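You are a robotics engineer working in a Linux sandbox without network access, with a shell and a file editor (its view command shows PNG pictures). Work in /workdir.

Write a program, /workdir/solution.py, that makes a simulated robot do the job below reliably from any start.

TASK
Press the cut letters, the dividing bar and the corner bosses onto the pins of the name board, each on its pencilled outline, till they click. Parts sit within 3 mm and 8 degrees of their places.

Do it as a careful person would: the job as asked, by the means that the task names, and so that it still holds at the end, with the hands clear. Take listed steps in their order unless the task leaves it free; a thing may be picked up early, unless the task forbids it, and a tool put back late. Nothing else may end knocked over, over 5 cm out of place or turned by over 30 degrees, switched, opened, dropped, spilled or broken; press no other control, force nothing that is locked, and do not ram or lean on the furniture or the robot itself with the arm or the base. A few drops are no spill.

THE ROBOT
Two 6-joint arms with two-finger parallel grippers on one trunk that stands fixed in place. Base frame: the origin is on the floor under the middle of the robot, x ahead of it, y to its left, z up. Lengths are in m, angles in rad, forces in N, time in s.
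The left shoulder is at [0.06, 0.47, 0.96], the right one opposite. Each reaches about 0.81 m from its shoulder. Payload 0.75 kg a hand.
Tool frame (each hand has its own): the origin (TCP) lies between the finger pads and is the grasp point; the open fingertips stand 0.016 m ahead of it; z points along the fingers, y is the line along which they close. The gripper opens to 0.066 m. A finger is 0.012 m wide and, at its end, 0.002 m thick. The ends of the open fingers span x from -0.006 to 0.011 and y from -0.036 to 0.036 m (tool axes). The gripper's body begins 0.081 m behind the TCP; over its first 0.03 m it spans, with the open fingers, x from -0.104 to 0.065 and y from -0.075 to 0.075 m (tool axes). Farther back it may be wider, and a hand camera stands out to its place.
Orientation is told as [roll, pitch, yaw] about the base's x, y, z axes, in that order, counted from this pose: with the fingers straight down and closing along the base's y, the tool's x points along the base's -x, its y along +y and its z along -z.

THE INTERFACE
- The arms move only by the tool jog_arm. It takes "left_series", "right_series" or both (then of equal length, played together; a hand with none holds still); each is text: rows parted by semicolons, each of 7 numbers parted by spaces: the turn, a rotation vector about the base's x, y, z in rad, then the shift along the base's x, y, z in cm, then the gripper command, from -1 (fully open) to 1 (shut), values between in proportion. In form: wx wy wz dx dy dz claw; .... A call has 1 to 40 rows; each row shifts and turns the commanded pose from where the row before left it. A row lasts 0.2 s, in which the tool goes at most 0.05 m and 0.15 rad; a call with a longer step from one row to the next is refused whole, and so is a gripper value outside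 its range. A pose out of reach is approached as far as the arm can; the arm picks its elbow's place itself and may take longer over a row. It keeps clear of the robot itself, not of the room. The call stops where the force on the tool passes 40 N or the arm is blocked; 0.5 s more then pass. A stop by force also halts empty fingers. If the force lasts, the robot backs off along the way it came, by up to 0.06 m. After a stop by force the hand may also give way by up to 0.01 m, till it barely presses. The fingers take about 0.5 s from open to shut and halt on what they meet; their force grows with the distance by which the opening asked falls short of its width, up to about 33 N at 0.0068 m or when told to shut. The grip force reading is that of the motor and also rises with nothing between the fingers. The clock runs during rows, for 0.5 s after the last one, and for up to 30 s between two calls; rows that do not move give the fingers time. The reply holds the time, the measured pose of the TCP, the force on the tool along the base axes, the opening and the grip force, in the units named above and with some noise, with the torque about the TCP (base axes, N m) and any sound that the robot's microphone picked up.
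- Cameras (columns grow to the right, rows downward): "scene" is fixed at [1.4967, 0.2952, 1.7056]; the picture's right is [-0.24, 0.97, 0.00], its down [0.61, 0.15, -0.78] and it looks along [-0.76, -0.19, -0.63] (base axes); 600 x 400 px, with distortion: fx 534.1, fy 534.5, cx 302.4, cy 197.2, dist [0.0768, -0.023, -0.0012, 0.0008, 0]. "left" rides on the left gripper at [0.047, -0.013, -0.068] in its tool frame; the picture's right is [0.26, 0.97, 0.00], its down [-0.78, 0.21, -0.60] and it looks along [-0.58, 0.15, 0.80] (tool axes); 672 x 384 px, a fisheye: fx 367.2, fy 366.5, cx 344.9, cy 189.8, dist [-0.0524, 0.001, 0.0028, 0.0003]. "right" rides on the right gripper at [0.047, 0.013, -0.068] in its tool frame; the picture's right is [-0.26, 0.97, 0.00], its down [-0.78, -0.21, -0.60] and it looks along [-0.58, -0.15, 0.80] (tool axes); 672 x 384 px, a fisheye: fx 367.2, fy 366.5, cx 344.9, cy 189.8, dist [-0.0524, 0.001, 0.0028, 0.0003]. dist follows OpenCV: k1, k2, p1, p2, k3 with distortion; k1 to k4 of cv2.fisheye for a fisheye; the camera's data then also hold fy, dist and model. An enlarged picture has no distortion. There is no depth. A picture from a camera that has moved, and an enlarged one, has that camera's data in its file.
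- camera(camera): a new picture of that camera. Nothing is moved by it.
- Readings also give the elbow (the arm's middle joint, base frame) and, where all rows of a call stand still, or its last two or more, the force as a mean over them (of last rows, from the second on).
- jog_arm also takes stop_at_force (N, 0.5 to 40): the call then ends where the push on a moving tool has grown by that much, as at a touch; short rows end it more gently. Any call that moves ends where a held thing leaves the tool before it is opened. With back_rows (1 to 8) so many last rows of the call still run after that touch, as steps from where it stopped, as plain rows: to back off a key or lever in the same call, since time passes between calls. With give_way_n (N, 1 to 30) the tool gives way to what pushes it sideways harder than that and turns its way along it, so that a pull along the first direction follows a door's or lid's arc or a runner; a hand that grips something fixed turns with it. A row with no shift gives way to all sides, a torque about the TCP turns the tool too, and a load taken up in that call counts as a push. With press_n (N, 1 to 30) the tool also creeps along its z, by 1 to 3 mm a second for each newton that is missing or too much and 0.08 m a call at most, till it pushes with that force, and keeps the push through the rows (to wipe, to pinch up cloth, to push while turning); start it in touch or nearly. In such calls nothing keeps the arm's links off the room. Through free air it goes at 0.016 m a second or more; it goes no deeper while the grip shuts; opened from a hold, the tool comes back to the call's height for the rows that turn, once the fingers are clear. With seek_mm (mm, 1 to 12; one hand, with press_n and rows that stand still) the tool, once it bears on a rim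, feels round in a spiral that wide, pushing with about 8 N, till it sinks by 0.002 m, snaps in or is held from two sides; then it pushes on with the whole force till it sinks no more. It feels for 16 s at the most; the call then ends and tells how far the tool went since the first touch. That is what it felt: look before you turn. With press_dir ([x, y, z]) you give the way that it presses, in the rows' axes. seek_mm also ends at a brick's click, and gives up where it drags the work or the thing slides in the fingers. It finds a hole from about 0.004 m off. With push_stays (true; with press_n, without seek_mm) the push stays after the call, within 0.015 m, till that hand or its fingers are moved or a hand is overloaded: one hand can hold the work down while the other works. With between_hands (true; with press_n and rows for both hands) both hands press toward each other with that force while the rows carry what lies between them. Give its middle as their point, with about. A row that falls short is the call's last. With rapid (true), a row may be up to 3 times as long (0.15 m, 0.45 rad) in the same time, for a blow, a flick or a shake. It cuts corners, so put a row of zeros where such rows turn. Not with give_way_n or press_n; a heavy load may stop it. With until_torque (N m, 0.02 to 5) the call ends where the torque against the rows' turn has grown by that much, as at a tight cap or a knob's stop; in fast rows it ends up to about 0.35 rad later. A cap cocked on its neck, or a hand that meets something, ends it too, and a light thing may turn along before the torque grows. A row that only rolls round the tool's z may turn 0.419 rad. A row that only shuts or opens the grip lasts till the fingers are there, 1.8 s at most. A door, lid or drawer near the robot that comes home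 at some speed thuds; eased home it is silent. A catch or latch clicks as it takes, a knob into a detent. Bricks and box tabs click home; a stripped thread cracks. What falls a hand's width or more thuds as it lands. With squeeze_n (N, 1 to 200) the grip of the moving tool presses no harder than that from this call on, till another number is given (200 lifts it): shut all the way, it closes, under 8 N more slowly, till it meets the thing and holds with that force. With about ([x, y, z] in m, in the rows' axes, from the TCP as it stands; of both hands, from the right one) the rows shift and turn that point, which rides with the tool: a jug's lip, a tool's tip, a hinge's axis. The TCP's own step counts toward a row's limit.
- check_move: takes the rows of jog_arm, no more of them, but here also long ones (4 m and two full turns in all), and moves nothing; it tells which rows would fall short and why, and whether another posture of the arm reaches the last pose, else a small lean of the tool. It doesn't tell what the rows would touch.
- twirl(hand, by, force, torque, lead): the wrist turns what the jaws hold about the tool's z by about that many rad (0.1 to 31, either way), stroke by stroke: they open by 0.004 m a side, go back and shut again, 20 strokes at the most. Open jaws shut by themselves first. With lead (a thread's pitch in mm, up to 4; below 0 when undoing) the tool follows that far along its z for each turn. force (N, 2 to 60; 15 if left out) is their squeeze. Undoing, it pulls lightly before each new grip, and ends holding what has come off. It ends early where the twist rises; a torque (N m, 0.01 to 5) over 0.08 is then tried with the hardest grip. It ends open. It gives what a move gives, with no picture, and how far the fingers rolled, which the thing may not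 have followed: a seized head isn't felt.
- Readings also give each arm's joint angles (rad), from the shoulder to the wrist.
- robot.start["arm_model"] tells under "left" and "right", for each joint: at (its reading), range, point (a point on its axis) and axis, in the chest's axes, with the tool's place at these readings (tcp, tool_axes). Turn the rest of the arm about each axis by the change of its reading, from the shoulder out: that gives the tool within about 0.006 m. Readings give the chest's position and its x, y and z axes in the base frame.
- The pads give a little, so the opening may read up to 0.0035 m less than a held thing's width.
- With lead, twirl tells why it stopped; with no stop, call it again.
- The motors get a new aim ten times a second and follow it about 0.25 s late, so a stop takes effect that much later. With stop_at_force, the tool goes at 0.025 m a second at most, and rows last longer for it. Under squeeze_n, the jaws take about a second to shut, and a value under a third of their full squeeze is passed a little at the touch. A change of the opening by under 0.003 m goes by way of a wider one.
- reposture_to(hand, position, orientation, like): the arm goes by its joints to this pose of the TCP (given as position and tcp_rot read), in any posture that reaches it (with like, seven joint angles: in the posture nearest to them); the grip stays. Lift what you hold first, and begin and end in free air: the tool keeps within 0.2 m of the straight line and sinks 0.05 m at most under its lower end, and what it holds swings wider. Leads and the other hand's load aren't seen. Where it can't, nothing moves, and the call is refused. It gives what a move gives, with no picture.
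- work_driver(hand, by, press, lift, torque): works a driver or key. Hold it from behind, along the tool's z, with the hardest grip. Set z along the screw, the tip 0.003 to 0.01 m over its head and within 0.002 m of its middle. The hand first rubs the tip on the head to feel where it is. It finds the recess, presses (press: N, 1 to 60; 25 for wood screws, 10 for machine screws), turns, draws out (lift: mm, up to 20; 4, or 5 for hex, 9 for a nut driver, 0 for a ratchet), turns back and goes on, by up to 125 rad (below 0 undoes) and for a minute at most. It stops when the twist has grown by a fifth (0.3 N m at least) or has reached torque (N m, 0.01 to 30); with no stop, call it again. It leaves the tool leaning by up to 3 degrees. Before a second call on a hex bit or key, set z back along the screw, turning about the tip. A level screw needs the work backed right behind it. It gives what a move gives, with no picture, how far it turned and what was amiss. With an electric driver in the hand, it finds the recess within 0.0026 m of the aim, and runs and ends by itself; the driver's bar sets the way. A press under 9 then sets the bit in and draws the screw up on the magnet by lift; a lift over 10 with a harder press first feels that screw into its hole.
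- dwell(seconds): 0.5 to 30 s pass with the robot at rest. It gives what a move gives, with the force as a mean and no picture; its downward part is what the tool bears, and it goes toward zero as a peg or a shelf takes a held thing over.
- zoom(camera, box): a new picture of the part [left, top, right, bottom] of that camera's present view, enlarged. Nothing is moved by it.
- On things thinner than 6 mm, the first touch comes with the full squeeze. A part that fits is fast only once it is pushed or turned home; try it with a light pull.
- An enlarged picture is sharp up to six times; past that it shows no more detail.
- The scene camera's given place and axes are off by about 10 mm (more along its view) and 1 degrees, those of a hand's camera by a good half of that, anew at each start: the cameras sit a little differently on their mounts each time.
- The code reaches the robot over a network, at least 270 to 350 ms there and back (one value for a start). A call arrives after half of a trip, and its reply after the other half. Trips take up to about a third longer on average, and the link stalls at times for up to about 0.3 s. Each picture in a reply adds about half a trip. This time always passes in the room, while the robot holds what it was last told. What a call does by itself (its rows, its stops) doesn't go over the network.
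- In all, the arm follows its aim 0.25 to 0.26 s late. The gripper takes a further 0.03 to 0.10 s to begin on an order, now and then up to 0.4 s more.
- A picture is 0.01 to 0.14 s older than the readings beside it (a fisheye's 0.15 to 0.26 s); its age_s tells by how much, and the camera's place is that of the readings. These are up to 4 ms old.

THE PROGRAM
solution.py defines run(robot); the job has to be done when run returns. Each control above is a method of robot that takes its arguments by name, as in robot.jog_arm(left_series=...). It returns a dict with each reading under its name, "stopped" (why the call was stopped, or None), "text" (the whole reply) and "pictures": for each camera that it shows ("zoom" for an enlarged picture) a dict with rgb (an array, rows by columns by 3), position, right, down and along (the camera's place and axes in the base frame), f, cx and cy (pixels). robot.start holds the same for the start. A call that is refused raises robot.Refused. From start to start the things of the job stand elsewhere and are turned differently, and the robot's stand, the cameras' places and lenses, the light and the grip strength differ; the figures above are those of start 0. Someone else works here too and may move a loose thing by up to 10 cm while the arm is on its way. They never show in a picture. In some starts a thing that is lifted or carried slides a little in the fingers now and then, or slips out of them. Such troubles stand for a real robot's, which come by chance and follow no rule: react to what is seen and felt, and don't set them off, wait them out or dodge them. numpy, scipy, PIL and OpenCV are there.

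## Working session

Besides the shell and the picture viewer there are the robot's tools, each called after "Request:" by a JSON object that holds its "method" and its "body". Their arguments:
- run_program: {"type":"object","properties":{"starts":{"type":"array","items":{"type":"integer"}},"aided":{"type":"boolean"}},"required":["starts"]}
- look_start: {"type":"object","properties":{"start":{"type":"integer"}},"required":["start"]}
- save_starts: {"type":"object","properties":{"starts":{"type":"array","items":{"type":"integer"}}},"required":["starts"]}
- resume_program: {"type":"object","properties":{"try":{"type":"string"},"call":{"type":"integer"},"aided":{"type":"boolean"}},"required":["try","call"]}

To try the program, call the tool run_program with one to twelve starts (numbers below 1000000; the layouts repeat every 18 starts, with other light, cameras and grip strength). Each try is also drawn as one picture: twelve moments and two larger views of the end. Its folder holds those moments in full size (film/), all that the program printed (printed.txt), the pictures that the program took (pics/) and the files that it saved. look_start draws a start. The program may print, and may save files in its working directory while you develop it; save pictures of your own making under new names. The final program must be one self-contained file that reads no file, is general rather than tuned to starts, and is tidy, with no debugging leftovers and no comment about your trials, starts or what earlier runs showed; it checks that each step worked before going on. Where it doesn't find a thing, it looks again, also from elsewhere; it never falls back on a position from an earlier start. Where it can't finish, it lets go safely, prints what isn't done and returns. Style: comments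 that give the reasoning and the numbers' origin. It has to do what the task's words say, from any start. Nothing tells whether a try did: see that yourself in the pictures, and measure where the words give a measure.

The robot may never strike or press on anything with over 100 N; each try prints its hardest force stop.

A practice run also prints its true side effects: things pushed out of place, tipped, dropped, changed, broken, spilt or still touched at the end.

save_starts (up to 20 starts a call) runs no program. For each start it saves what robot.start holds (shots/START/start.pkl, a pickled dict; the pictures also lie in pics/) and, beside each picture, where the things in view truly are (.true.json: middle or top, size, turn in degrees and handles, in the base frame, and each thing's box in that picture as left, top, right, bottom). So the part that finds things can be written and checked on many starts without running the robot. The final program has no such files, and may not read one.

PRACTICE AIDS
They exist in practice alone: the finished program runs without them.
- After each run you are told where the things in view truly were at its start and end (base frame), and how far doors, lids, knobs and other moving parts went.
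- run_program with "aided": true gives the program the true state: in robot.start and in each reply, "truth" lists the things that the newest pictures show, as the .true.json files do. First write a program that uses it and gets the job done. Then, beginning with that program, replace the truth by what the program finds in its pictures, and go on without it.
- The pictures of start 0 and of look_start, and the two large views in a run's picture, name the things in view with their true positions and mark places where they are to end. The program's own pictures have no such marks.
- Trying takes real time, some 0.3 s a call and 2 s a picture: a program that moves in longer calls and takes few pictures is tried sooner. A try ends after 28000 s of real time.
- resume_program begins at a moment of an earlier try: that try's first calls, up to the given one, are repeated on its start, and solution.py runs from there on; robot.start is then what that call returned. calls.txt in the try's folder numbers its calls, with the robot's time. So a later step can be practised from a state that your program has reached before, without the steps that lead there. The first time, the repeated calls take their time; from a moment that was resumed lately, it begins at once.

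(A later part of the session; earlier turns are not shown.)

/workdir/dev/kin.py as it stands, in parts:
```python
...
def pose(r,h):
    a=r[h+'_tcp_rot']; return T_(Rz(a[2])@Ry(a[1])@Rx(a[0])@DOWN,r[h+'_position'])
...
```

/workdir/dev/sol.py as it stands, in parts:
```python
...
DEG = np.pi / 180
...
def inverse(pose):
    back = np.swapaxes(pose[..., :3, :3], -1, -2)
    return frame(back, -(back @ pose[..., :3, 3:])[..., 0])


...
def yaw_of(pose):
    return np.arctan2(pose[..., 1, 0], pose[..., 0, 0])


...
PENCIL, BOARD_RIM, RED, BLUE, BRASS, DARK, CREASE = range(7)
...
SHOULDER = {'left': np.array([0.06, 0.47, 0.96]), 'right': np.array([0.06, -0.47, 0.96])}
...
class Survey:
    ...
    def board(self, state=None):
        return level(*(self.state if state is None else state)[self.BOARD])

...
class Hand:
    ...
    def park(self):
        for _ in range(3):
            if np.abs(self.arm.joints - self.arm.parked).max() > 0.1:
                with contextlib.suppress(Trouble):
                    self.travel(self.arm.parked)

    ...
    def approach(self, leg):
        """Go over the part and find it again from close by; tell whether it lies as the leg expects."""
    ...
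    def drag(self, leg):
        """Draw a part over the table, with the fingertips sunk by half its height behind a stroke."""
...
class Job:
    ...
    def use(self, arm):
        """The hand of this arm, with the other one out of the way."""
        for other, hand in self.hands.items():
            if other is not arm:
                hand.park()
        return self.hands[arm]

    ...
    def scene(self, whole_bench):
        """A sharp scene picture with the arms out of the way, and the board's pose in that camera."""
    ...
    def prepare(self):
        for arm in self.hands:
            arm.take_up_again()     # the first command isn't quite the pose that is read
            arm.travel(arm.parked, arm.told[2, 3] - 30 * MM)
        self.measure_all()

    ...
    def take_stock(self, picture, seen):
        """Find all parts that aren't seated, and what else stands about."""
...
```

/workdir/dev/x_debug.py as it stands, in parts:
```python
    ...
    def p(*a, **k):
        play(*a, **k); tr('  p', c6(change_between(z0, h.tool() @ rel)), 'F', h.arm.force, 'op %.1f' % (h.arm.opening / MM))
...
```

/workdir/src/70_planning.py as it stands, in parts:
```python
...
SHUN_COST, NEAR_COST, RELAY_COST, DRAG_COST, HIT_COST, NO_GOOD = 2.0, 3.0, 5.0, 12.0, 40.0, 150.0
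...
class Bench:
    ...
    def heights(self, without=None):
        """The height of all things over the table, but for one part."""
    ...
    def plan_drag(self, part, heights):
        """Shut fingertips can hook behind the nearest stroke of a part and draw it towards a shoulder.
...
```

Request:
{"method": "resume_program", "body": {"try": "038_start118", "call": 473}}

```text
start 118: the program ran to its end; ended at 1127 s after 129 calls; force stops 0; side effects: none; picture: runs/042_start118/film.png
truly, at the start (base frame, m): name board middle [0.451, 0.17, 0.75], turned -93.0 degrees; cut letter middle [0.54, -0.31, 0.746], turned 149.0 degrees; cut letter middle [0.525, 0.56, 0.746], turned -177.0 degrees; cut letter middle [0.47, -0.13, 0.746], turned 79.0 degrees; cut letter middle [0.486, -0.055, 0.746], turned -83.0 degrees; cut letter middle [0.629, 0.035, 0.746], turned 115.0 degrees; cut letter middle [0.624, 0.329, 0.747], turned -142.0 degrees; cut letter middle [0.585, 0.404, 0.746], turned 2.0 degrees; cut letter middle [0.408, 0.427, 0.746], turned -11.0 degrees; dividing bar middle [0.47, -0.239, 0.746], turned -3.0 degrees; corner boss middle [0.569, -0.101, 0.748], turned 59.0 degrees; corner boss middle [0.394, -0.042, 0.748], turned 106.0 degrees; corner boss middle [0.384, 0.512, 0.748], turned -74.0 degrees; corner boss middle [0.458, 0.467, 0.748], turned -114.0 degrees; clip jaw middle [0.62, 0.487, 0.754], turned to -0.0 degrees (shut 0.0, open 40.0); binder clip middle [0.625, 0.485, 0.748], turned 160.0 degrees
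truly, at the end (base frame, m): name board middle [0.449, 0.174, 0.75], turned -92.0 degrees; cut letter middle [0.491, 0.253, 0.758], turned -93.0 degrees; cut letter middle [0.496, 0.189, 0.758], turned -93.0 degrees; cut letter middle [0.387, 0.067, 0.758], turned 88.0 degrees; cut letter middle [0.492, 0.086, 0.758], turned -93.0 degrees; cut letter middle [0.673, -0.025, 0.746], turned -92.0 degrees; cut letter middle [0.396, 0.217, 0.758], turned -92.0 degrees; cut letter middle [0.4, 0.137, 0.758], turned -92.0 degrees; cut letter middle [0.484, 0.138, 0.758], turned 87.0 degrees; dividing bar middle [0.47, -0.239, 0.746], turned -3.0 degrees; corner boss middle [0.569, -0.101, 0.748], turned 59.0 degrees; corner boss middle [0.394, -0.042, 0.748], turned 106.0 degrees; corner boss middle [0.384, 0.512, 0.748], turned -74.0 degrees; corner boss middle [0.458, 0.467, 0.748], turned -114.0 degrees
truly, parts that move: clip jaw turns from 0 (shut) to 40 (open) degrees: -0 at the start, -0 to -0 on the way, -0 at the end
0.0 None
Looking again: a part is missing or out of reach.
Looking again: a part is missing or out of reach.
Looking again: a part is missing or out of reach.
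Not pressed on: ni, bar, boss, boss, boss, boss.
sim 1119 real 478
```

```bash
cd /workdir; cat src/90_job.py; sed -n '/def plan(self/,$p' src/70_planning.py
```

```text
# ---------------------------------------------------------------------------------------------
# The job.
# ---------------------------------------------------------------------------------------------

class Job:
    MOST_TROUBLES = 6       # with one shape, before it is given up

    def __init__(self, robot):
        self.robot, self.survey = robot, Survey(camera_pose(robot.start['pictures']['scene']))
        self.bench = Bench(self.survey, [Arm(robot, name) for name in SENSE])
        self.hands = {arm: Hand(arm, self.bench) for arm in self.bench.arms}
        self.first_seen = None          # the board's pose at the outset, in the scene camera's frame
        self.clicked = set()            # the places at which a click was heard
        self.troubles = dict.fromkeys(SHAPES.values(), 0)

    def use(self, arm):
        """The hand of this arm, with the other one out of the way."""
        for other, hand in self.hands.items():
            if other is not arm:
                hand.park()
        return self.hands[arm]

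    def missing(self):
        """The shapes of parts that are neither seated nor known to lie anywhere."""
        shapes = [shape for index, (shape, _) in enumerate(PLACES) if index not in self.bench.seated]
        for part in self.bench.loose:
            shapes.remove(part.shape.upright)
        return shapes

    # ---- Finding the board and the parts

    def scene(self, whole_bench):
        """A sharp scene picture with the arms out of the way, and the board's pose in that camera."""
        for hand in self.hands.values():
            hand.park()
        for _ in range(3):
            plain = self.robot.camera(camera='scene')['pictures']['scene']
            overview, _ = straighten(plain, plain['f'], *field_of(plain))
            guesses = board_guesses(overview, self.survey.scene_camera)[:2]
            if whole_bench:
                guesses.insert(0, self.survey.board())
                spots = grid_points(20 * MM, self.survey.table()).reshape(-1, 3)
                reach = np.linalg.norm(spots[:, None] - list(SHOULDER.values()), axis=2).min(1)
                spots = spots[(reach < 0.81) & (spots[:, 0] > 0.22)]
            elif guesses:
                spots = np.vstack([carry(guess, BOARD_EDGES[::20, :3] * 1.1) for guess in guesses])
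            else:
                continue
            picture = sharp_scene(self.robot, plain, spots)
            seen = find_board(picture, self.survey.scene_camera, guesses, list(self.bench.seated.values()))
            if seen is not None:
                return picture, seen
        raise Trouble('the scene camera shows no board')

    def prepare(self):
        for arm in self.hands:
            arm.take_up_again()     # the first command isn't quite the pose that is read
            arm.travel(arm.parked, arm.told[2, 3] - 30 * MM)
        self.measure_all()

    def measure_all(self):
        """Find the board, and bring both arms and the scene camera into agreement about it."""
        for _ in range(3):
            _, before = self.scene(False)
            board = self.survey.scene_camera @ before
            self.survey.forget()
            self.survey.state[Survey.BOARD] = *board[:3, 3], yaw_of(board)
            self.survey.loosen_board(15 * MM, 1.5 * DEG, 12 * MM)
            try:
                for arm in self.hands:
                    self.use(arm).calibrate()
                picture, seen = self.scene(True)
                if np.linalg.norm(change_between(before, seen)[3:5]) < 3 * MM:
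                    self.survey.scene_camera = self.survey.board() @ inverse(seen)
                    self.first_seen = seen if self.first_seen is None else self.first_seen
                    return self.take_stock(picture, seen)
            except Trouble as trouble:
                print(f'Looking for the board again: {trouble}.')
        raise Trouble('the board could not be measured')

    def measure_again(self):
        """Like measure_all, but if that fails the measures so far are better than none."""
        kept = copy.deepcopy(vars(self.survey))
        try:
            self.measure_all()
        except Trouble as trouble:
            print(f'Keeping the earlier measures: {trouble}.')
            vars(self.survey).update(kept)
            self.take_stock(*self.scene(True))

    def take_stock(self, picture, seen):
        """Find all parts that aren't seated, and what else stands about."""
        bench, board = self.bench, self.survey.scene_camera @ seen
        change = inverse(self.survey.board()) @ board
        if np.linalg.norm(change[:2, 3]) > 5 * MM or abs(yaw_of(change)) > 1.5 * DEG:
            self.survey.move_board(board, 4 * MM, DEG)
        if np.linalg.norm(change[:2, 3]) > 25 * MM:     # someone has moved it, so it belongs there now
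            self.first_seen = self.first_seen @ change
        board = self.survey.board()
        bench.loose = []
        bench.loose = find_parts(picture, self.survey.scene_camera, board, self.missing(), bench.parts())
        self.look_around(picture)
        if not bench.table_top.any():       # later on, a part that has slipped may overhang the table
            outlines = [board_outline(board)] + [part.outlines()[0] for part in bench.loose]
            paint(bench.table_top, [hull_of(np.vstack(outlines))], 1)
        bench.clutter = map_clutter(picture, self.survey.scene_camera, board, bench.parts(), bench.table_top)

    def look_around(self, scene):
        """Look for missing parts with the hands' cameras.

        First from close by, where the scene picture shows something like them: one that lies aslant
        is hard to make out from the side. Then from high up, for one that is hidden from there; the
        hands stay between the shoulders' lines, since furniture may stand at the table's ends.
        """
        bench, survey, spots = self.bench, self.survey, []
        for _, part in guess_parts(scene, survey.scene_camera, survey.board(), self.missing(), bench.parts()):
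            spot = np.r_[part.pose[:2, 3], survey.table() + 90 * MM]
            if len(spots) < 3 and all(np.linalg.norm(spot - other) > 50 * MM for other, _ in spots):
                spots.append((spot, False))
        spots += [(np.array([x, y, survey.table() + 0.17]), True)
                  for y in (0.44, 0.14, -0.14, -0.44) for x in (0.45, 0.62)]
        for spot, wide in spots:
            if all(self.troubles[shape] >= self.MOST_TROUBLES for shape in self.missing()):
                return
            arm = min(self.hands, key=lambda arm: np.linalg.norm(spot - SHOULDER[arm.name]))
            with contextlib.suppress(Trouble):
                picture = self.use(arm).view(spot, 0.5, 33 * DEG, FULL_OPENING, wide)
                bench.loose += find_parts(picture, survey.camera(arm), survey.board(), self.missing(),
                                          bench.parts(), np.arange(0, 25, 8) * MM)

    # ---- One part

    @contextlib.contextmanager
    def listening(self, hand, place):
        """A click that comes meanwhile is that of this place."""
        clicks = hand.arm.clicks
        try:
            yield
        finally:
            if hand.arm.clicks > clicks:
                self.clicked.add(place)
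                hand.part = None        # it is fast now and must not be lifted again

    def place_under(self, part):
        """The free place that a part lies at or close to, and that place's pose on the board; else None."""
        for place, turn in itertools.product(self.bench.free_places(part.shape), part.shape.turns):
            home = PLACES[place][1] @ level(0, 0, 0, turn)
            if misfit(part.shape, self.survey.board() @ home, part.pose)[0] < 6 * MM:
                return place, home
        return None

    def confirm(self, hand, part, place, home):
        """Tell whether a part that lies at this place is on its pins, and if so see it pressed home."""
        beside, heights = hand.inspect(part, home)
        if place not in self.clicked:
            if beside > 2 * MM or heights.max() > ENGAGED + MM:
                return False
            with self.listening(hand, place):
                hand.push_on(part)
            beside, heights = hand.inspect(part, home)
        # A click may have gone unheard: after the full push, one that lies flat on the board counts too.
        if beside > 3 * MM or heights.mean() > (3.5 if place in self.clicked else 1) * MM:
            raise Trouble(f'the {part.shape.name} lies {beside / MM:.1f} mm beside its pins and '
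                          f'{heights.mean() / MM:.1f} mm high')
        self.bench.loose = [other for other in self.bench.loose if other is not part]
        self.bench.seated[place] = Part(part.shape, home)
        self.troubles[part.shape] = 0
        return True

    def seat(self, hand, part, place, home):
        """Thread the held part onto its pins and press it home."""
        hand.carry_to(self.survey.board() @ home, 24 * MM)
        clicks = hand.arm.clicks
        with self.listening(hand, place):
            for _ in range(2):
                if hand.thread_on(home) or hand.arm.clicks > clicks:
                    break
                hand.rise(14 * MM)
            else:
                raise Trouble(f'the {part.shape.name} did not go onto its pins')
            if hand.arm.clicks == clicks:
                hand.press(carry(hand.tool(), PINCH), MOST_PRESS)
            if hand.arm.clicks > clicks and part.shape is not BOSS:
                self.draw_nearer(hand, place)
            hand.release()
        part.pose = self.survey.board() @ home
        if not self.confirm(hand, part, place, home):
            raise Trouble(f'the {part.shape.name} is not on its pins')

    def draw_nearer(self, hand, done):
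        """Where far places are barely in reach, slide the board by the part that has just clicked."""
        start, board = hand.tool(), self.survey.board()
        places = [place for index, place in enumerate(PLACES) if index not in (done, *self.bench.seated)]
        slid = (board - self.survey.scene_camera @ self.first_seen)[:3, 3] * (1, 1, 0)
        shift = self.bench.best_slide(places, slid, start[:3, 3])
        if shift is not None:
            hand.arm.glide(hand.joints_for(shifted(start, shift - MM * UP)), 3 * MM)
            self.survey.move_board(shifted(board, (hand.tool() - start)[:3, 3]), 3 * MM, 2 * DEG)

    def carry_out(self, leg):
        hand = self.use(leg.arm)
        if not hand.approach(leg):
            return
        if leg.width == 0:
            hand.drag(leg)
            raise Trouble(f'the {leg.part.shape.name} could not be pinched and was drawn closer')
        under = self.place_under(leg.part)
        if under and self.confirm(hand, leg.part, *under):
            return
        hand.take(leg)
        if leg.place is not None:
            self.seat(hand, leg.part, leg.place, leg.goal)
            return
        goal = self.survey.board() @ leg.goal
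        hand.carry_to(goal, 24 * MM)
        on_board = over_board(self.survey.board(), goal[:3, 3])
        if isinstance(leg.part.shape, Fallen):      # the next look will tell how it has come to rest
            hand.lay_down(goal)
            leg.part.shape = BOSS
            leg.part.pose = level(*goal[:2, 3], self.survey.table() + on_board * BOARD_THICKNESS)
        elif on_board:
            hand.lay_down(hand.measure(leg.goal))
        else:
            if leg.part.shape is not BAR:       # its height, judged by its width alone, can be 6 mm off
                hand.see_held(hand.look())
            hand.lay_down(goal)

    def attempt(self, leg):
        """Carry out one leg and tell whether that worked; if not, leave the hand empty and clear."""
        try:
            self.carry_out(leg)
            return True
        except (Trouble, self.robot.Refused) as trouble:
            print(f'Trying again: {trouble}.')
            self.troubles[leg.part.shape.upright] += 1
            self.bench.failed.append(leg)
            self.hands[leg.arm].put_back(leg.start)
            return False

    # ---- All parts

    def doubt_popped(self):
        """After a pop that no click has made up for, the parts around it count as loose again."""
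        bench = self.bench
        pops = [arm.pops.pop() for arm in self.hands for _ in range(len(arm.pops))]
        if sum(arm.clicks for arm in self.hands) < len(bench.seated):
            for place, part in zip(list(bench.seated), bench.seated_parts()):
                corners = carry(part.pose, part.shape.outline[:, :3])
                if any(np.linalg.norm(corners - pop, axis=1).min() < 60 * MM for pop in pops):
                    del bench.seated[place]
                    self.clicked.discard(place)
                    bench.loose.append(part)

    def finish(self, kinds):
        """Seat all parts of these kinds. After any trouble, things are found anew and planned anew."""
        setbacks = 0
        for _ in range(80):
            self.doubt_popped()
            shapes = [shape for shape, count in self.troubles.items()
                      if shape.kind in kinds and count < self.MOST_TROUBLES and self.bench.free_places(shape)]
            if not shapes:
                return
            parts = [part for part in self.bench.loose if part.shape.upright in shapes]
            leg = self.bench.next_leg(parts) if parts else None
            if leg is None or leg.cost > NO_GOOD:
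                print('Looking again: a part is missing or out of reach.')
                for shape in shapes:
                    self.troubles[shape] += 2
            elif self.attempt(leg):
                setbacks = 0
                continue
            setbacks += 1
            if setbacks % 3 == 0:       # so many in a row suggest that an arm is measured wrongly
                self.measure_again()
            else:
                self.take_stock(*self.scene(True))

    def report(self):
        left = [shape.name for index, (shape, _) in enumerate(PLACES) if index not in self.bench.seated]
        print(f'Not pressed on: {", ".join(left)}.' if left else 'All 13 parts are pressed on.')


def run(robot):
    job = Job(robot)
    try:
        job.prepare()
        for kinds in ({RED}, {RED, BLUE}, {RED, BLUE, BRASS}):      # letters, bar, bosses: the task's order
            job.finish(kinds)
    except Exception as trouble:        # whatever it is, the hands must still let go and get clear
        print(f'Giving up: {trouble}.')
    for hand in job.hands.values():
        try:
            if hand.part:
                hand.release()
            hand.park()
        except (Trouble, robot.Refused) as trouble:
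            print(f'The {hand.arm.name} arm is not parked: {trouble}.')
    job.report()
    def plan(self, part, with_relays):
        """The first leg of the cheapest way to a place of this part, and how soon it should go.

        Parts that lie far out or change hands go while the board is empty: the hand has to lean low
        over it for the first, and where both arms reach is mostly on it.
        """
        shape, flaws, heights = part.shape, GRIPS[part.shape].flaws, self.heights(part)
        layers = [widened(heights, MM), widened(heights, 4 * MM)]
        (places, homes), board = self.ends(part), self.survey.board()
        spots, spot_costs = self.relay_spots(shape, heights) if with_relays else ([], [])

        def table(poses, room, fine=False):
            """Costs by pose, arm and grip."""
            return np.array([[self.grip_costs(arm, shape, pose, layers, room, fine)[0].min(0)
                              for arm in self.arms] for pose in poses], np.float32)

        taking, ending = table([part.pose], ROOM_TO_TAKE), table(homes, ROOM_TO_LEAVE, True)
        taking += HIT_COST * self.lies_under_another(part)
        for leg in self.failed:
            if leg.part.shape is shape:
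                alike = (GRIPS[shape].poses[:, :3, 1] @ leg.grip[:3, 1] > 0.97) & (
                    np.linalg.norm((GRIPS[shape].poses - leg.grip)[:, :3, 3], axis=1) < 2.5 * MM)
                unmoved = np.linalg.norm((leg.start - part.pose)[:3, 3]) < 20 * MM
                taking[0, self.arms.index(leg.arm)] += SHUN_COST * alike + SHUN_COST * unmoved
        ending = onward = ending + flaws
        if len(spots):
            passing = table(spots, ROOM_TO_TAKE)
            for _ in range(2):      # each round allows one more stop on the way
                rest = (passing + onward.min(0)).min((1, 2)) + spot_costs + RELAY_COST
                onward = np.concatenate([ending, passing + rest[:, None, None] + flaws / 2])
        total = taking + onward
        goal, arm, index = best = np.unravel_index(total.argmin(), total.shape)
        place, end = places[goal] if goal < len(places) else None, [*homes, *spots][goal]
        # A part that looks the same when turned is taken and put so that the wrist rolls little.
        (first, first_roll), (last, last_roll) = (
            np.array(self.grip_costs(self.arms[arm], shape, *where))[..., index] for where in (
                (part.pose, layers, ROOM_TO_TAKE),
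                (end, layers, ROOM_TO_TAKE) if place is None else (end, layers, ROOM_TO_LEAVE, True)))
        pairs = first[:, None] + last + 0.4 * np.abs(first_roll[:, None] - last_roll)
        start, end = (pose @ level(0, 0, 0, shape.turns[turn]) for pose, turn in zip(
            (part.pose, inverse(board) @ end), np.unravel_index(pairs.argmin(), pairs.shape)))
        one_arm = (taking.min((0, 2)) + ending.min((0, 2))).min()
        changes_hands = one_arm > taking.min() + ending.min() + RELAY_COST
        rank = (not over_board(board, part.pose[:3, 3]), taking.min() < 2, not changes_hands,
                ending.min() + min(total[best], 3))
        leg = Leg(total[best], self.arms[arm], part, GRIPS[shape].poses[index], GRIPS[shape].widths[index],
                  start, end, place)
        drag = self.plan_drag(part, heights) if shape.kind != BRASS else leg
        return drag if drag.cost < taking.min() else leg, rank

    def next_leg(self, parts):
        legs = []
        for leg, _ in sorted((self.plan(part, False) for part in parts), key=lambda plan: plan[1]):
            legs.append(leg if leg.cost < RELAY_COST else self.plan(leg.part, True)[0])
            if legs[-1].cost < HIT_COST:
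                break
        return min(legs, key=lambda leg: leg.cost)

    def reach_cost(self, board, places):
        """How awkward the postures at these places are, with the board like this."""
        def cost(arm, shape, home):
            costs = self.grip_costs(arm, shape, board @ home, None, 0, True)[0] + GRIPS[shape].flaws
            return costs[:, GRIPS[shape].plain].min(initial=NO_GOOD / 4)

        return sum(min(cost(arm, *place) for arm in self.arms) for place in places)

    def best_slide(self, places, slid, handle):
        """A shift of the board that brings these places within easy reach, or None.

        It is put no more than 33 mm from where it lay, and 23 mm towards the table's edge. Pressing
        makes it creep on by a millimetre a part, so from 37 mm it is drawn back. The line of the
        pull at the handle must pass near the board's middle, or it would turn.
        """
        board, others = self.survey.board(), self.clutter.copy()
        for part in self.loose:
            paint(others, [hull_of(carry(part.pose, part.shape.corners))], 1)
        others, rim = widened(others, 8 * MM), trace([BOARD_CORNERS], 5 * MM)[:, :3]
        aims = [np.array([x, y, 0]) * MM for x, y in ((-23, 0), (-23, 23), (-23, -23), (-14, 30), (-14, -30),
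                                                      (-23, 12), (-23, -12))]
        best, least = None, self.reach_cost(board, places) - 2
        if np.linalg.norm(slid) > 37 * MM:
            best = 31 * MM * unit(slid) - slid
            least = self.reach_cost(shifted(board, best), places) - 2
        for shift in aims - slid:
            blocked = lookup(others, carry_all(shifted(board, np.outer((0.5, 1), shift)), rim)).any()
            turning = abs(np.cross(handle - board[:3, 3], shift)[2]) > 60 * MM * 33 * MM
            if least > 0 and not blocked and not turning:
                cost = self.reach_cost(shifted(board, shift), places)
                if cost < least:
                    best, least = shift, cost
        return best
```

```bash
cd /workdir/dev; cat > x_hk.py <<'E'


def run(robot):
    job = Job(robot)
    job.prepare()
    done = set()
    for _ in range(5):
        far = lambda p: min(np.linalg.norm((p.pose[:3, 3] - s)[:2]) for s in SHOULDER.values())
        legs = [job.bench.plan_drag(p, job.bench.heights(p)) for p in sorted(job.bench.loose, key=far, reverse=True)
                if p.shape.kind != BRASS and p.shape.name not in done]
        legs = [l for l in legs if l.cost < DRAG_COST + HIT_COST / 2]
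        if not legs:
            break
        leg = legs[0]; done.add(leg.part.shape.name)
        hand = job.use(leg.arm)
        hand.approach(leg)
        before = leg.start.copy(); want = (job.survey.board() @ leg.goal - before)[:3, 3]
        hand.drag(leg)
        job.take_stock(*job.scene(True))
        now = min((p for p in job.bench.loose if p.shape is leg.part.shape), key=lambda p: np.linalg.norm((p.pose - before)[:3, 3]), default=None)
        print('HOOK', leg.part.shape.name, leg.arm.name, 'r %.3f' % far(leg.part), 'cost %.1f' % leg.cost, 'want', (want * 1e3).round(0),
              'got', None if now is None else ((now.pose - before)[:3, 3] * 1e3).round(0), None if now is None else round(yaw_of(inverse(before) @ now.pose) / DEG))
    for hand in job.hands.values():
        hand.park()
E
grep -n "_COST\|NO_GOOD" ../src/70_planning.py | head -8; python3 build.py x_hk.py; python3 lint.py
```

```text
6:# Costs are in points: 1 is a slight drawback, and a plan above NO_GOOD isn't tried.
7:SHUN_COST, NEAR_COST, RELAY_COST, DRAG_COST, HIT_COST, NO_GOOD = 2.0, 3.0, 5.0, 12.0, 40.0, 150.0
102:            for layer, cost in zip(layers, (HIT_COST, NEAR_COST)):
131:            costs += SHUN_COST * near * (leg.part.shape is shape)
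171:            cost = (DRAG_COST * (1 + before) + HIT_COST * hit - length / (20 * MM) + (lean - 39) / 5
194:        taking += HIT_COST * self.lies_under_another(part)
200:                taking[0, self.arms.index(leg.arm)] += SHUN_COST * alike + SHUN_COST * unmoved
205:                rest = (passing + onward.min(0)).min((1, 2)) + spot_costs + RELAY_COST
undefined set()
unused set()
lines 2401 long []
```

Request:
{"method": "run_program", "body": {"starts": [118,119,110]}}

```text
start 118: the program ran to its end; ended at 455 s after 175 calls; force stops 0; side effects: none; picture: runs/043_start118/film.png
truly, at the start (base frame, m): name board middle [0.451, 0.17, 0.75], turned -93.0 degrees; cut letter middle [0.54, -0.31, 0.746], turned 149.0 degrees; cut letter middle [0.525, 0.56, 0.746], turned -177.0 degrees; cut letter middle [0.47, -0.13, 0.746], turned 79.0 degrees; cut letter middle [0.486, -0.055, 0.746], turned -83.0 degrees; cut letter middle [0.629, 0.035, 0.746], turned 115.0 degrees; cut letter middle [0.624, 0.329, 0.747], turned -142.0 degrees; cut letter middle [0.585, 0.404, 0.746], turned 2.0 degrees; cut letter middle [0.408, 0.427, 0.746], turned -11.0 degrees; dividing bar middle [0.47, -0.239, 0.746], turned -3.0 degrees; corner boss middle [0.569, -0.101, 0.748], turned 59.0 degrees; corner boss middle [0.394, -0.042, 0.748], turned 106.0 degrees; corner boss middle [0.384, 0.512, 0.748], turned -74.0 degrees; corner boss middle [0.458, 0.467, 0.748], turned -114.0 degrees; clip jaw middle [0.62, 0.487, 0.754], turned to -0.0 degrees (shut 0.0, open 40.0); binder clip middle [0.625, 0.485, 0.748], turned 160.0 degrees
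truly, at the end (base frame, m): name board middle [0.451, 0.17, 0.75], turned -93.0 degrees; cut letter middle [0.506, -0.327, 0.746], turned 143.0 degrees; cut letter middle [0.525, 0.56, 0.746], turned -177.0 degrees; cut letter middle [0.372, -0.125, 0.746], turned 80.0 degrees; cut letter middle [0.467, -0.028, 0.746], turned -86.0 degrees; cut letter middle [0.599, 0.055, 0.746], turned 111.0 degrees; cut letter middle [0.589, 0.332, 0.746], turned -149.0 degrees; cut letter middle [0.551, 0.405, 0.746], turned 2.0 degrees; cut letter middle [0.408, 0.427, 0.746], turned -11.0 degrees; dividing bar middle [0.47, -0.239, 0.746], turned -3.0 degrees; corner boss middle [0.569, -0.101, 0.748], turned 59.0 degrees; corner boss middle [0.394, -0.042, 0.748], turned 106.0 degrees; corner boss middle [0.384, 0.512, 0.748], turned -74.0 degrees; corner boss middle [0.458, 0.467, 0.748], turned -114.0 degrees
truly, parts that move: clip jaw turns from 0 (shut) to 40 (open) degrees: -0 at the start, -0 to -0 on the way, -0 at the end
HOOK ni left r 0.704 cost 10.3 want [-29.  24.  -1.] got [-28.  19.  -1.] -4
HOOK da left r 0.593 cost 10.1 want [-24.  30.  -1.] got [-18.  26.  -1.] -3
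HOOK la left r 0.569 cost 13.2 want [-38.  10.  -1.] got [-35.   4.  -1.] -7
HOOK ya left r 0.517 cost 12.7 want [-41.   6.  -0.] got [-34.   2.  -0.] -1
HOOK aa right r 0.505 cost 11.9 want [-40. -14.   0.] got [-36. -17.   0.] -5

start 119: the program ran to its end; ended at 461 s after 182 calls; force stops 0; side effects: none; picture: runs/043_start119/film.png
truly, at the start (base frame, m): name board middle [0.551, 0.123, 0.75], turned -88.0 degrees; cut letter middle [0.595, -0.173, 0.746], turned 100.0 degrees; cut letter middle [0.523, 0.489, 0.746], turned -131.0 degrees; cut letter middle [0.675, -0.17, 0.746], turned -157.0 degrees; cut letter middle [0.507, -0.115, 0.746], turned -117.0 degrees; cut letter middle [0.588, -0.399, 0.746], turned -4.0 degrees; cut letter middle [0.48, 0.359, 0.746], turned -170.0 degrees; cut letter middle [0.655, 0.351, 0.746], turned 163.0 degrees; cut letter middle [0.636, 0.517, 0.746], turned -18.0 degrees; dividing bar middle [0.6, -0.298, 0.746], turned 0.0 degrees; corner boss middle [0.653, -0.085, 0.748], turned -138.0 degrees; corner boss middle [0.477, -0.266, 0.748], turned 63.0 degrees; corner boss middle [0.575, 0.387, 0.748], turned 150.0 degrees; corner boss middle [0.46, 0.447, 0.748], turned -90.0 degrees
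truly, at the end (base frame, m): name board middle [0.551, 0.123, 0.75], turned -88.0 degrees; cut letter middle [0.562, -0.182, 0.746], turned 85.0 degrees; cut letter middle [0.523, 0.489, 0.746], turned -131.0 degrees; cut letter middle [0.644, -0.186, 0.746], turned -160.0 degrees; cut letter middle [0.485, -0.128, 0.746], turned -143.0 degrees; cut letter middle [0.588, -0.399, 0.746], turned -4.0 degrees; cut letter middle [0.48, 0.359, 0.746], turned -170.0 degrees; cut letter middle [0.64, 0.354, 0.746], turned 165.0 degrees; cut letter middle [0.636, 0.517, 0.746], turned -18.0 degrees; dividing bar middle [0.562, -0.302, 0.746], turned -7.0 degrees; corner boss middle [0.653, -0.085, 0.748], turned -138.0 degrees; corner boss middle [0.477, -0.266, 0.748], turned 63.0 degrees; corner boss middle [0.575, 0.387, 0.748], turned 150.0 degrees; corner boss middle [0.46, 0.447, 0.748], turned -90.0 degrees
truly, parts that move: clip jaw turns from 0 (shut) to 40 (open) degrees: -0 at the start, -0 to -0 on the way, -0 at the end
HOOK o right r 0.687 cost 10.1 want [-39. -21.  -0.] got [-33. -18.  -0.] -3
HOOK aa right r 0.614 cost 10.2 want [-37. -20.  -0.] got [-35.  -9.  -1.] -15
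HOOK ya left r 0.607 cost 12.6 want [-17.   6.  -0.] got [-13.   5.  -0.] 3
HOOK da right r 0.572 cost 10.7 want [-32. -24.   0.] got [-23. -12.   1.] -26
HOOK bar right r 0.568 cost 10.1 want [-41. -15.  -2.] got [-41.  -5.  -1.] 173

start 110: the program ran to its end; ended at 460 s after 168 calls; force stops 0; side effects: none; picture: runs/043_start110/film.png
truly, at the start (base frame, m): name board middle [0.515, 0.135, 0.75], turned -87.0 degrees; cut letter middle [0.619, -0.085, 0.746], turned -131.0 degrees; cut letter middle [0.397, 0.495, 0.746], turned 167.0 degrees; cut letter middle [0.481, -0.119, 0.746], turned 117.0 degrees; cut letter middle [0.491, -0.318, 0.746], turned -82.0 degrees; cut letter middle [0.384, -0.294, 0.746], turned -121.0 degrees; cut letter middle [0.608, 0.388, 0.746], turned 121.0 degrees; cut letter middle [0.427, 0.366, 0.746], turned -96.0 degrees; cut letter middle [0.544, 0.501, 0.746], turned 122.0 degrees; dividing bar middle [0.465, -0.235, 0.746], turned 0.0 degrees; corner boss middle [0.459, -0.061, 0.748], turned 118.0 degrees; corner boss middle [0.374, -0.081, 0.748], turned -177.0 degrees; corner boss middle [0.37, 0.364, 0.748], turned -172.0 degrees; corner boss middle [0.543, 0.394, 0.748], turned -126.0 degrees; clip jaw middle [0.62, 0.487, 0.754], turned to -0.0 degrees (shut 0.0, open 40.0); binder clip middle [0.625, 0.485, 0.748], turned 160.0 degrees
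truly, at the end (base frame, m): name board middle [0.515, 0.135, 0.75], turned -87.0 degrees; cut letter middle [0.586, -0.106, 0.746], turned -133.0 degrees; cut letter middle [0.397, 0.495, 0.746], turned 167.0 degrees; cut letter middle [0.453, -0.14, 0.746], turned 117.0 degrees; cut letter middle [0.455, -0.325, 0.746], turned -88.0 degrees; cut letter middle [0.384, -0.294, 0.746], turned -121.0 degrees; cut letter middle [0.592, 0.391, 0.746], turned 124.0 degrees; cut letter middle [0.427, 0.366, 0.746], turned -96.0 degrees; cut letter middle [0.544, 0.501, 0.746], turned 122.0 degrees; dividing bar middle [0.455, -0.24, 0.746], turned -4.0 degrees; corner boss middle [0.459, -0.061, 0.748], turned 118.0 degrees; corner boss middle [0.374, -0.081, 0.748], turned -177.0 degrees; corner boss middle [0.37, 0.364, 0.748], turned -172.0 degrees; corner boss middle [0.543, 0.394, 0.748], turned -126.0 degrees
truly, parts that move: clip jaw turns from 0 (shut) to 40 (open) degrees: -0 at the start, -0 to -0 on the way, -0 at the end
HOOK aa right r 0.677 cost 10.1 want [-33. -24.   1.] got [-34. -22.   1.] -2
HOOK la left r 0.551 cost 13.2 want [-19.   3.  -0.] got [-15.   4.  -0.] 3
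HOOK o right r 0.547 cost 12.2 want [-33. -26.  -0.] got [-30. -20.  -0.] 0
HOOK bar right r 0.467 cost 11.9 want [-18. -10.  -2.] got [-11.  -5.  -1.] -5
HOOK da right r 0.455 cost 11.1 want [-41. -13.   1.] got [-39.  -7.   1.] -6
```

```bash
cd /workdir; cat dev/x_debug.py | head -70; grep -n " ni" runs/038_start118/printed.txt | cut -c1-220 | head -12; sed -n 78,112p src/70_planning.py
```

```text
# ======== dev tracing (not part of the final program) ========
import pickle, time, functools, traceback
np.set_printoptions(suppress=True, linewidth=220, precision=2)
LOG = []; TF = open('trace.txt', 'w'); DEPTH = [0]; T0 = time.time(); SIM = [0]
def c6(c): return np.r_[c[:3] / DEG, c[3:] / MM]
def tr(*a):
    print('%5.0f' % SIM[0], ' ' * DEPTH[0], *a, file=TF, flush=True)
def hook(owner, name, after=None, before=None, quiet=False):
    f = getattr(owner, name) if not isinstance(owner, dict) else owner[name]
    @functools.wraps(f)
    def g(*a, **k):
        if not quiet: tr(name, before(*a, **k) if before else ''); DEPTH[0] += 1
        try:
            r = f(*a, **k)
        except Trouble as e:
            if not quiet: tr('!!', name, e)
            raise
        finally:
            if not quiet: DEPTH[0] -= 1
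        if after: after(r, *a, **k)
        return r
    if isinstance(owner, dict): owner[name] = g
    else: setattr(owner, name, g)
def _read(r, a, reply):
    SIM[0] = reply.get('time', SIM[0])
    if reply.get('heard') or reply.get('stopped'): tr('  HEARD', reply.get('heard'), 'STOP', reply.get('stopped'))
hook(Arm, 'read', _read, quiet=True)
def _look(p, h, *a, **k):
    LOG.append(dict(tag='%d' % SIM[0], arm=h.arm.name, jpg=cv2.imencode('.jpg', np.uint8(p.rgb), [1, 97, cv2.IMWRITE_JPEG_SAMPLING_FACTOR, 0x111111])[1], f=p.f, centre=p.centre, told=p.told,
                    joints=h.arm.joints, opening=h.arm.opening, state=h.survey.state.copy(), mount=h.survey.mount(h.arm), camera=h.survey.camera(h.arm), held=h.held, fits=[],
                    seated=[(q.shape.name, q.pose) for q in h.bench.seated.values()]))
    p.log = LOG[-1]; tr('  pic', len(LOG) - 1)
hook(Hand, 'look', _look, quiet=True)
_enlarge0, LAST = enlarge, {}
def enlarge(robot, camera, *a):
    r = _enlarge0(robot, camera, *a); LAST[camera] = r; return r
_see_bar0 = Hand.see_bar
def _see_bar(h, pose, cov):
    r = _see_bar0(h, pose, cov); p = Picture(LAST['scene']['pictures']['zoom']); b = inverse(h.survey.scene_camera) @ h.survey.board()
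    LOG.append(dict(tag='bar%d' % SIM[0], jpg=cv2.imencode('.jpg', np.uint8(p.rgb), [1, 97, cv2.IMWRITE_JPEG_SAMPLING_FACTOR, 0x111111])[1], f=p.f, centre=p.centre, told=p.told, camera=h.survey.scene_camera, board=h.survey.board(), pose=pose, cov=cov, truth=LAST['scene'].get('truth'),
                    seated=[(q.shape.name, q.pose) for q in h.bench.seated.values()], fits=[(np.float32(f[0](f[1].pose)[::2]), f[1].pose) for f in (RECENT[-6], max(RECENT[-5:], key=lambda f: f[1].found))]))
    tr('  pic', len(LOG) - 1, 'shares %.2f' % RECENT[-6][1].share, [int(f[1].found) for f in RECENT[-5:]], RECENT[-1][1].share.round(2))
    return r
Hand.see_bar = _see_bar
RECENT = []
def truth_bar(h):
    return ''
_fit0, _search0, INSEARCH = fit, search, [0]
def _note(what, p, model, guess, r):
    if hasattr(p, 'log') and not INSEARCH[0]:
        e = model(r.pose); p.log['fits'].append((np.float32(e[::2]), r.pose))
        tr('   %s %s %.2f %d' % (what, sorted(set(np.int32(e[:, 6]).tolist())), r.share, r.found), c6(change_between(guess, r.pose)))
def fit(p, model, guess, *a, **k):
    r = _fit0(p, model, guess, *a, **k); RECENT[:] = RECENT[-6:] + [(model, r)]; _note('fit', p, model, guess, r); return r
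def search(p, model, guess, *a, **k):
    INSEARCH[0] += 1
    r = _search0(p, model, guess, *a, **k); INSEARCH[0] -= 1; _note('search', p, model, guess, r); return r
def _creep(r, h, goal, drop):
    tr('  c', c6(change_between(goal, h.tool() @ h.held)), 'drop %.1f' % (drop / MM), 'lag', np.round((h.arm.joints - h.arm.aim) * 1e3, 1), 'F', h.arm.force)
hook(Hand, 'creep', _creep, quiet=True)
hook(Hand, 'measure', lambda g, h, home: tr('  REL', c6(change_between(g, h.tool() @ h.held)), 'q', h.arm.joints), quiet=True)
hook(Hand, 'settle_at', lambda r, h, pose, n: tr('  settled', n, r * 1e3, 'sag', np.round(h.arm.sag * 1e3), 'F', h.arm.force), quiet=True)
hook(Hand, 'inspect', lambda r, h, *a: tr('  FINAL beside %.2f' % (r[0] / MM), r[1] / MM))
hook(Hand, 'see_bar', lambda r, h, p, c: tr('  bar', c6(change_between(np.eye(4), p)), '->', c6(change_between(np.eye(4), r)), truth_bar(h)), quiet=True)
hook(Hand, 'approach', lambda r, h, l: r or tr('  REPLAN', l.part.shape.name, l.part.pose[:3, 3] * 1e3, yaw_of(l.part.pose) / DEG))
hook(Hand, 'drag')
hook(Hand, 'take', lambda r, h, leg: tr('  opening %.1f of %.1f' % (h.arm.opening / MM, leg.width / MM), 'held-grip', c6(change_between(inverse(leg.grip), h.held))))
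hook(Hand, 'thread_on', lambda r, h, home: tr('  threaded', r))
1:Trying again: the fingers did not shut to the width of the ni.
6:Not pressed on: ni.
        paint(raster, [board_outline(self.survey.board())], BOARD_THICKNESS)
        for part in self.seated_parts():
            if part.shape.kind == RED:
                paint(raster, part.outlines(), BOARD_THICKNESS + PART_HEIGHT)
        return -widened(-raster, 2 * MM)

    def hub(self, arm):
        """The spot closest to the arm that is 25 mm inside the known table top."""
        spots = grid_points(5 * MM, 0.0)
        spots = spots[lookup(widened(1 - self.table_top, 25 * MM), spots) == 0]
        return spots[np.linalg.norm(spots - SHOULDER[arm.name], axis=1).argmin()]

    def grip_costs(self, arm, shape, pose, layers, room, fine=False):
        """The cost and the wrist roll of holding a part at this pose, by turn of the part and by grip."""
        grips = GRIPS[shape]
        tools = (pose @ frame(about(2, np.array(shape.turns))))[:, None] @ grips.poses
        joints = self.survey.joints_for(arm, tools)
        costs = posture_cost(joints, fine)
        possible = np.isfinite(costs)
        if layers and possible.any():
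            widths = np.broadcast_to(grips.widths, costs.shape)[possible]
            fingers = finger_sweep(widths + ROOM_TO_LEAVE, room - ROOM_TO_LEAVE)
            points = np.concatenate([carry_all(tools[possible], fingers),
                                     carry_all(tools[possible], BODY_POINTS) - 8 * MM * UP], 1)
            for layer, cost in zip(layers, (HIT_COST, NEAR_COST)):
                sunk = (lookup(layer, points) + self.survey.table() - points[..., 2]).max(1)
                costs[possible] += cost * ramp(sunk, -MM, 3 * MM)
            costs[possible] += np.where(points[..., 2].min(1) < self.survey.table() - 10 * MM, np.inf, 0)
        if fine and shape is BOSS:      # leaning far out over a corner, the fingers hide the board's rim
            board = self.survey.board()
            outwards = board[:3, :2] @ unit(np.sign(carry(inverse(board), pose[:3, 3])[:2]))
            costs += 8 * ramp(tools[..., :3, 2] @ outwards, 0.5, 0.58)
        return costs, joints[..., 5]

    def relay_spots(self, shape, heights):
```

```bash
cd /workdir; sed -n 70,110p dev/x_debug.py | cut -c1-300; grep -n "attempt" runs/038_start118/trace.txt | cut -c1-220 | head -30; grep -h "attempt" runs/033_start*/trace.txt runs/038_start*/trace.txt | cut -c1-200 | head -5; cat src/60_grips.py
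```

```text
hook(Hand, 'thread_on', lambda r, h, home: tr('  threaded', r))
hook(Hand, 'calibrate', lambda r, h: tr('  state', h.survey.state[h.survey.JOINTS[h.arm.name].start:][:18] * 1e3, h.survey.state[36:]))
for n in ('carry_to', 'lay_down', 'release', 'line_up', 'push_on', 'put_back'): hook(Hand, n)
_press0 = Hand.press
def _press(h, *args):
    play = h.arm.play; z0 = level(*args[0]); rel = inverse(h.tool()) @ z0
    def p(*a, **k):
        play(*a, **k); tr('  p', c6(change_between(z0, h.tool() @ rel)), 'F', h.arm.force, 'op %.1f' % (h.arm.opening / MM))
    h.arm.play = p
    try: return _press0(h, *args)
    finally: del h.arm.play
Hand.press = _press
hook(Job, 'carry_out', before=lambda j, l: '===== %s %s cost %.1f place %s from %s to %s lean %.0f real %.0f' % (l.arm.name, l.part.shape.name, l.cost, l.place, l.start[:3, 3] * 1e3, l.goal[:3, 3] * 1e3, 180 - tilt_of(l.grip) / DEG, time.time() - T0))
def _stock(r, j, p, seen):
    tr('  stock', [(q.shape.name, *np.round(q.pose[:3, 3] * 1e3).astype(int).tolist(), int(yaw_of(q.pose) / DEG)) for q in j.bench.loose], 'missing', [s.name for s in j.missing()], 'board', j.survey.state[36:] * 1e3)
    LOG.append(dict(tag='scene%d' % SIM[0], jpg=cv2.imencode('.jpg', np.uint8(np.clip(p.rgb, 0, 255)), [1, 95])[1], f=p.f, centre=p.centre, told=p.told, camera=j.survey.scene_camera, board=j.survey.board(),
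                    seated=[(q.shape.name, q.pose) for q in j.bench.seated.values()],
                    fits=[(np.float32(q.shape.model(inverse(j.survey.scene_camera) @ q.pose)[::3]), inverse(j.survey.scene_camera) @ q.pose) for q in j.bench.loose]))
    tr('  pic', len(LOG) - 1)
hook(Job, 'take_stock', _stock)
hook(Job, 'draw_nearer', lambda r, j, h, d: tr('  board off', (j.survey.board() - j.survey.scene_camera @ j.first_seen)[:2, 3] * 1e3), quiet=True)
hook(Bench, 'best_slide', lambda r, *a: r is None or tr('  slid', r * 1e3), quiet=True)
for n in ('scene', 'measure_all'): hook(Job, n)
hook(Job, 'look_around', before=lambda j, s: 'MISSING %s' % [s.name for s in j.missing()] if j.missing() else '')
_run0 = run
def run(robot):
    try: _run0(robot)
    finally:
        pickle.dump(LOG, open('D.pkl', 'wb')); print('sim %.0f real %.0f' % (SIM[0], time.time() - T0))
# ---------------------------------------------------------------------------------------------
# Where a part can be pinched.
# ---------------------------------------------------------------------------------------------

PINCH = np.array([1.1, 0, 13.5]) * MM       # the middle of the fingertips, in the tool frame


def find_pinches(shape, short):
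    """Rows of x, y, heading, width and flaw; the fingers close across the heading.

    A pinch is good where the two fingertips meet the walls squarely and opposite each other, so
    that closing doesn't turn the part, and near the middle, so that pressing doesn't tip it.
    With `short`, pinches about that far short of the middle are sought.
    """
    if shape is BAR:    # anywhere between its holes, though the far one gets harder to aim
        return np.array([(x * MM, 0, 0, 12 * MM, (x / 35) ** 2) for x in (-50, -25, 0, 25, 50)])
    points, tangents = shape.outline[:, :2], shape.outline[:, 3:5]
    middle, rows = shape.holes[:, :2].mean(0), []
    for heading in np.arange(0, 360 / len(shape.turns), 5) * DEG:
        axes = about(2, heading)[:2, :2]
        along, across = (points @ axes).T
        best = None
        for offset in middle @ axes[:, 0] + np.arange(-16, 17) * MM:
            strip = np.flatnonzero(np.abs(along - offset) < 4 * MM)
            swept = (along > offset - 14 * MM) & (along < offset + 7 * MM)
            if len(strip) < 4:
                continue
            ends = strip[[across[strip].argmin(), across[strip].argmax()]]
            width = np.diff(across[ends])[0]
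            skew = np.abs(tangents[ends] @ axes[:, 1]).max()
            # The finger above the tip stands back by 0.1 mm a mm; more of the part must not stick out.
            beyond = (np.abs(across - across[ends].mean()) - width / 2
                      - 0.1 * np.maximum(offset - along - 4 * MM, 0))[swept].max()
            flats = [along[strip][np.abs(across[strip] - across[end]) < 0.1 * MM] for end in ends]
            apart = max(flats[0].min() - flats[1].max(), flats[1].min() - flats[0].max(), 0)
            off_middle = offset + short - middle @ axes[:, 0]
            flaw = ((skew / 0.25) ** 2 + (apart / width / 0.12) ** 2 + (off_middle / (12 * MM)) ** 2
                    + (max(beyond, 0) / (0.5 * MM)) ** 2)
            if 10 * MM < width < 54 * MM and flaw < 3 and (best is None or flaw < best[-1]):
                best = (*(axes @ (offset, across[ends].mean())), heading, width, flaw)
        if best:
            rows.append(best)
    return np.array(rows)


def grip_pose(pinch, lean):
    """The tool's pose in the part's frame. At 7.5 mm the fingertips stay 2 to 4 mm off the ground."""
    rotation = leaning(pinch[2], lean)
    return frame(rotation, np.r_[pinch[:2], 7.5 * MM] - rotation @ PINCH)


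def between_pads(held, grip):
    """The nearest pose, in the tool frame, that shut fingers allow: they centre and square the part."""
    pinch = frame(position=PINCH)
    free = change_between(pinch, held @ grip @ pinch) * (0, 1, 0, 1, 0, 1)
    return pinch @ nudge(free) @ inverse(grip @ pinch)


class Grips:
    """All the ways to hold a shape.

    The hand leans to reach farther. For the last 15 mm it also pinches the part's near end and
    leans till its bracket is 10 mm off the table; that is kept for when nothing else will do.
    """
    LEANS, STRETCHED = np.array([10, 17, 24, 30, 35, 39]) * DEG, np.array([39, 43, 46]) * DEG

    def __init__(self, shape):
        rows = list(itertools.product(find_pinches(shape, 0), self.LEANS))
        self.plain = slice(len(rows))
        rows += itertools.product(find_pinches(shape, min(0.4 * shape.radius, 12 * MM)), self.STRETCHED)
        self.poses = np.array([grip_pose(*row) for row in rows])
        self.widths = np.array([pinch[3] for pinch, _ in rows])
        self.flaws = np.array([pinch[4] + abs(lean - 28 * DEG) / (30 * DEG) for pinch, lean in rows])
        self.flaws[self.plain.stop:] += 4


GRIPS = {shape: Grips(shape) for shape in (*SHAPES.values(), TOPPLED, UPTURNED)}

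# Points all over a finger's lower end, as rows of x, y, z and the share of the way from its pad to
# its back; and points along the underside of the hand's body.
FINGER_POINTS = np.array([(*np.array([(1 - u) * (1 - v), (1 - u) * v, u * (1 - v), u * v])
                           @ (FINGER_TIP + FINGER_TAPER * length * MM), v)
                          for length in (0, 5, 10, 16, 24)
                          for u in np.linspace(0, 1, 4) for v in (0, 0.5, 1)])
BODY_POINTS = np.array([(x, y * half, z) for y in np.linspace(-1, 1, 7) for x, half, z in (
    (-104, 40, -102), (-70, 57, -92), (-35, 75, -81), (15, 75, -81), (65, 75, -81), (65, 35, -55))]) * MM


def finger_sweep(openings, further):
    """For each opening, points (tool frame) in the space that the fingers sweep in opening further."""
    one = FINGER_POINTS[:, :3] + (openings[:, None] + further * FINGER_POINTS[:, 3])[..., None] * (0, 0.5, 0)
    return np.concatenate([one, one * (1, -1, 1)], -2)
```

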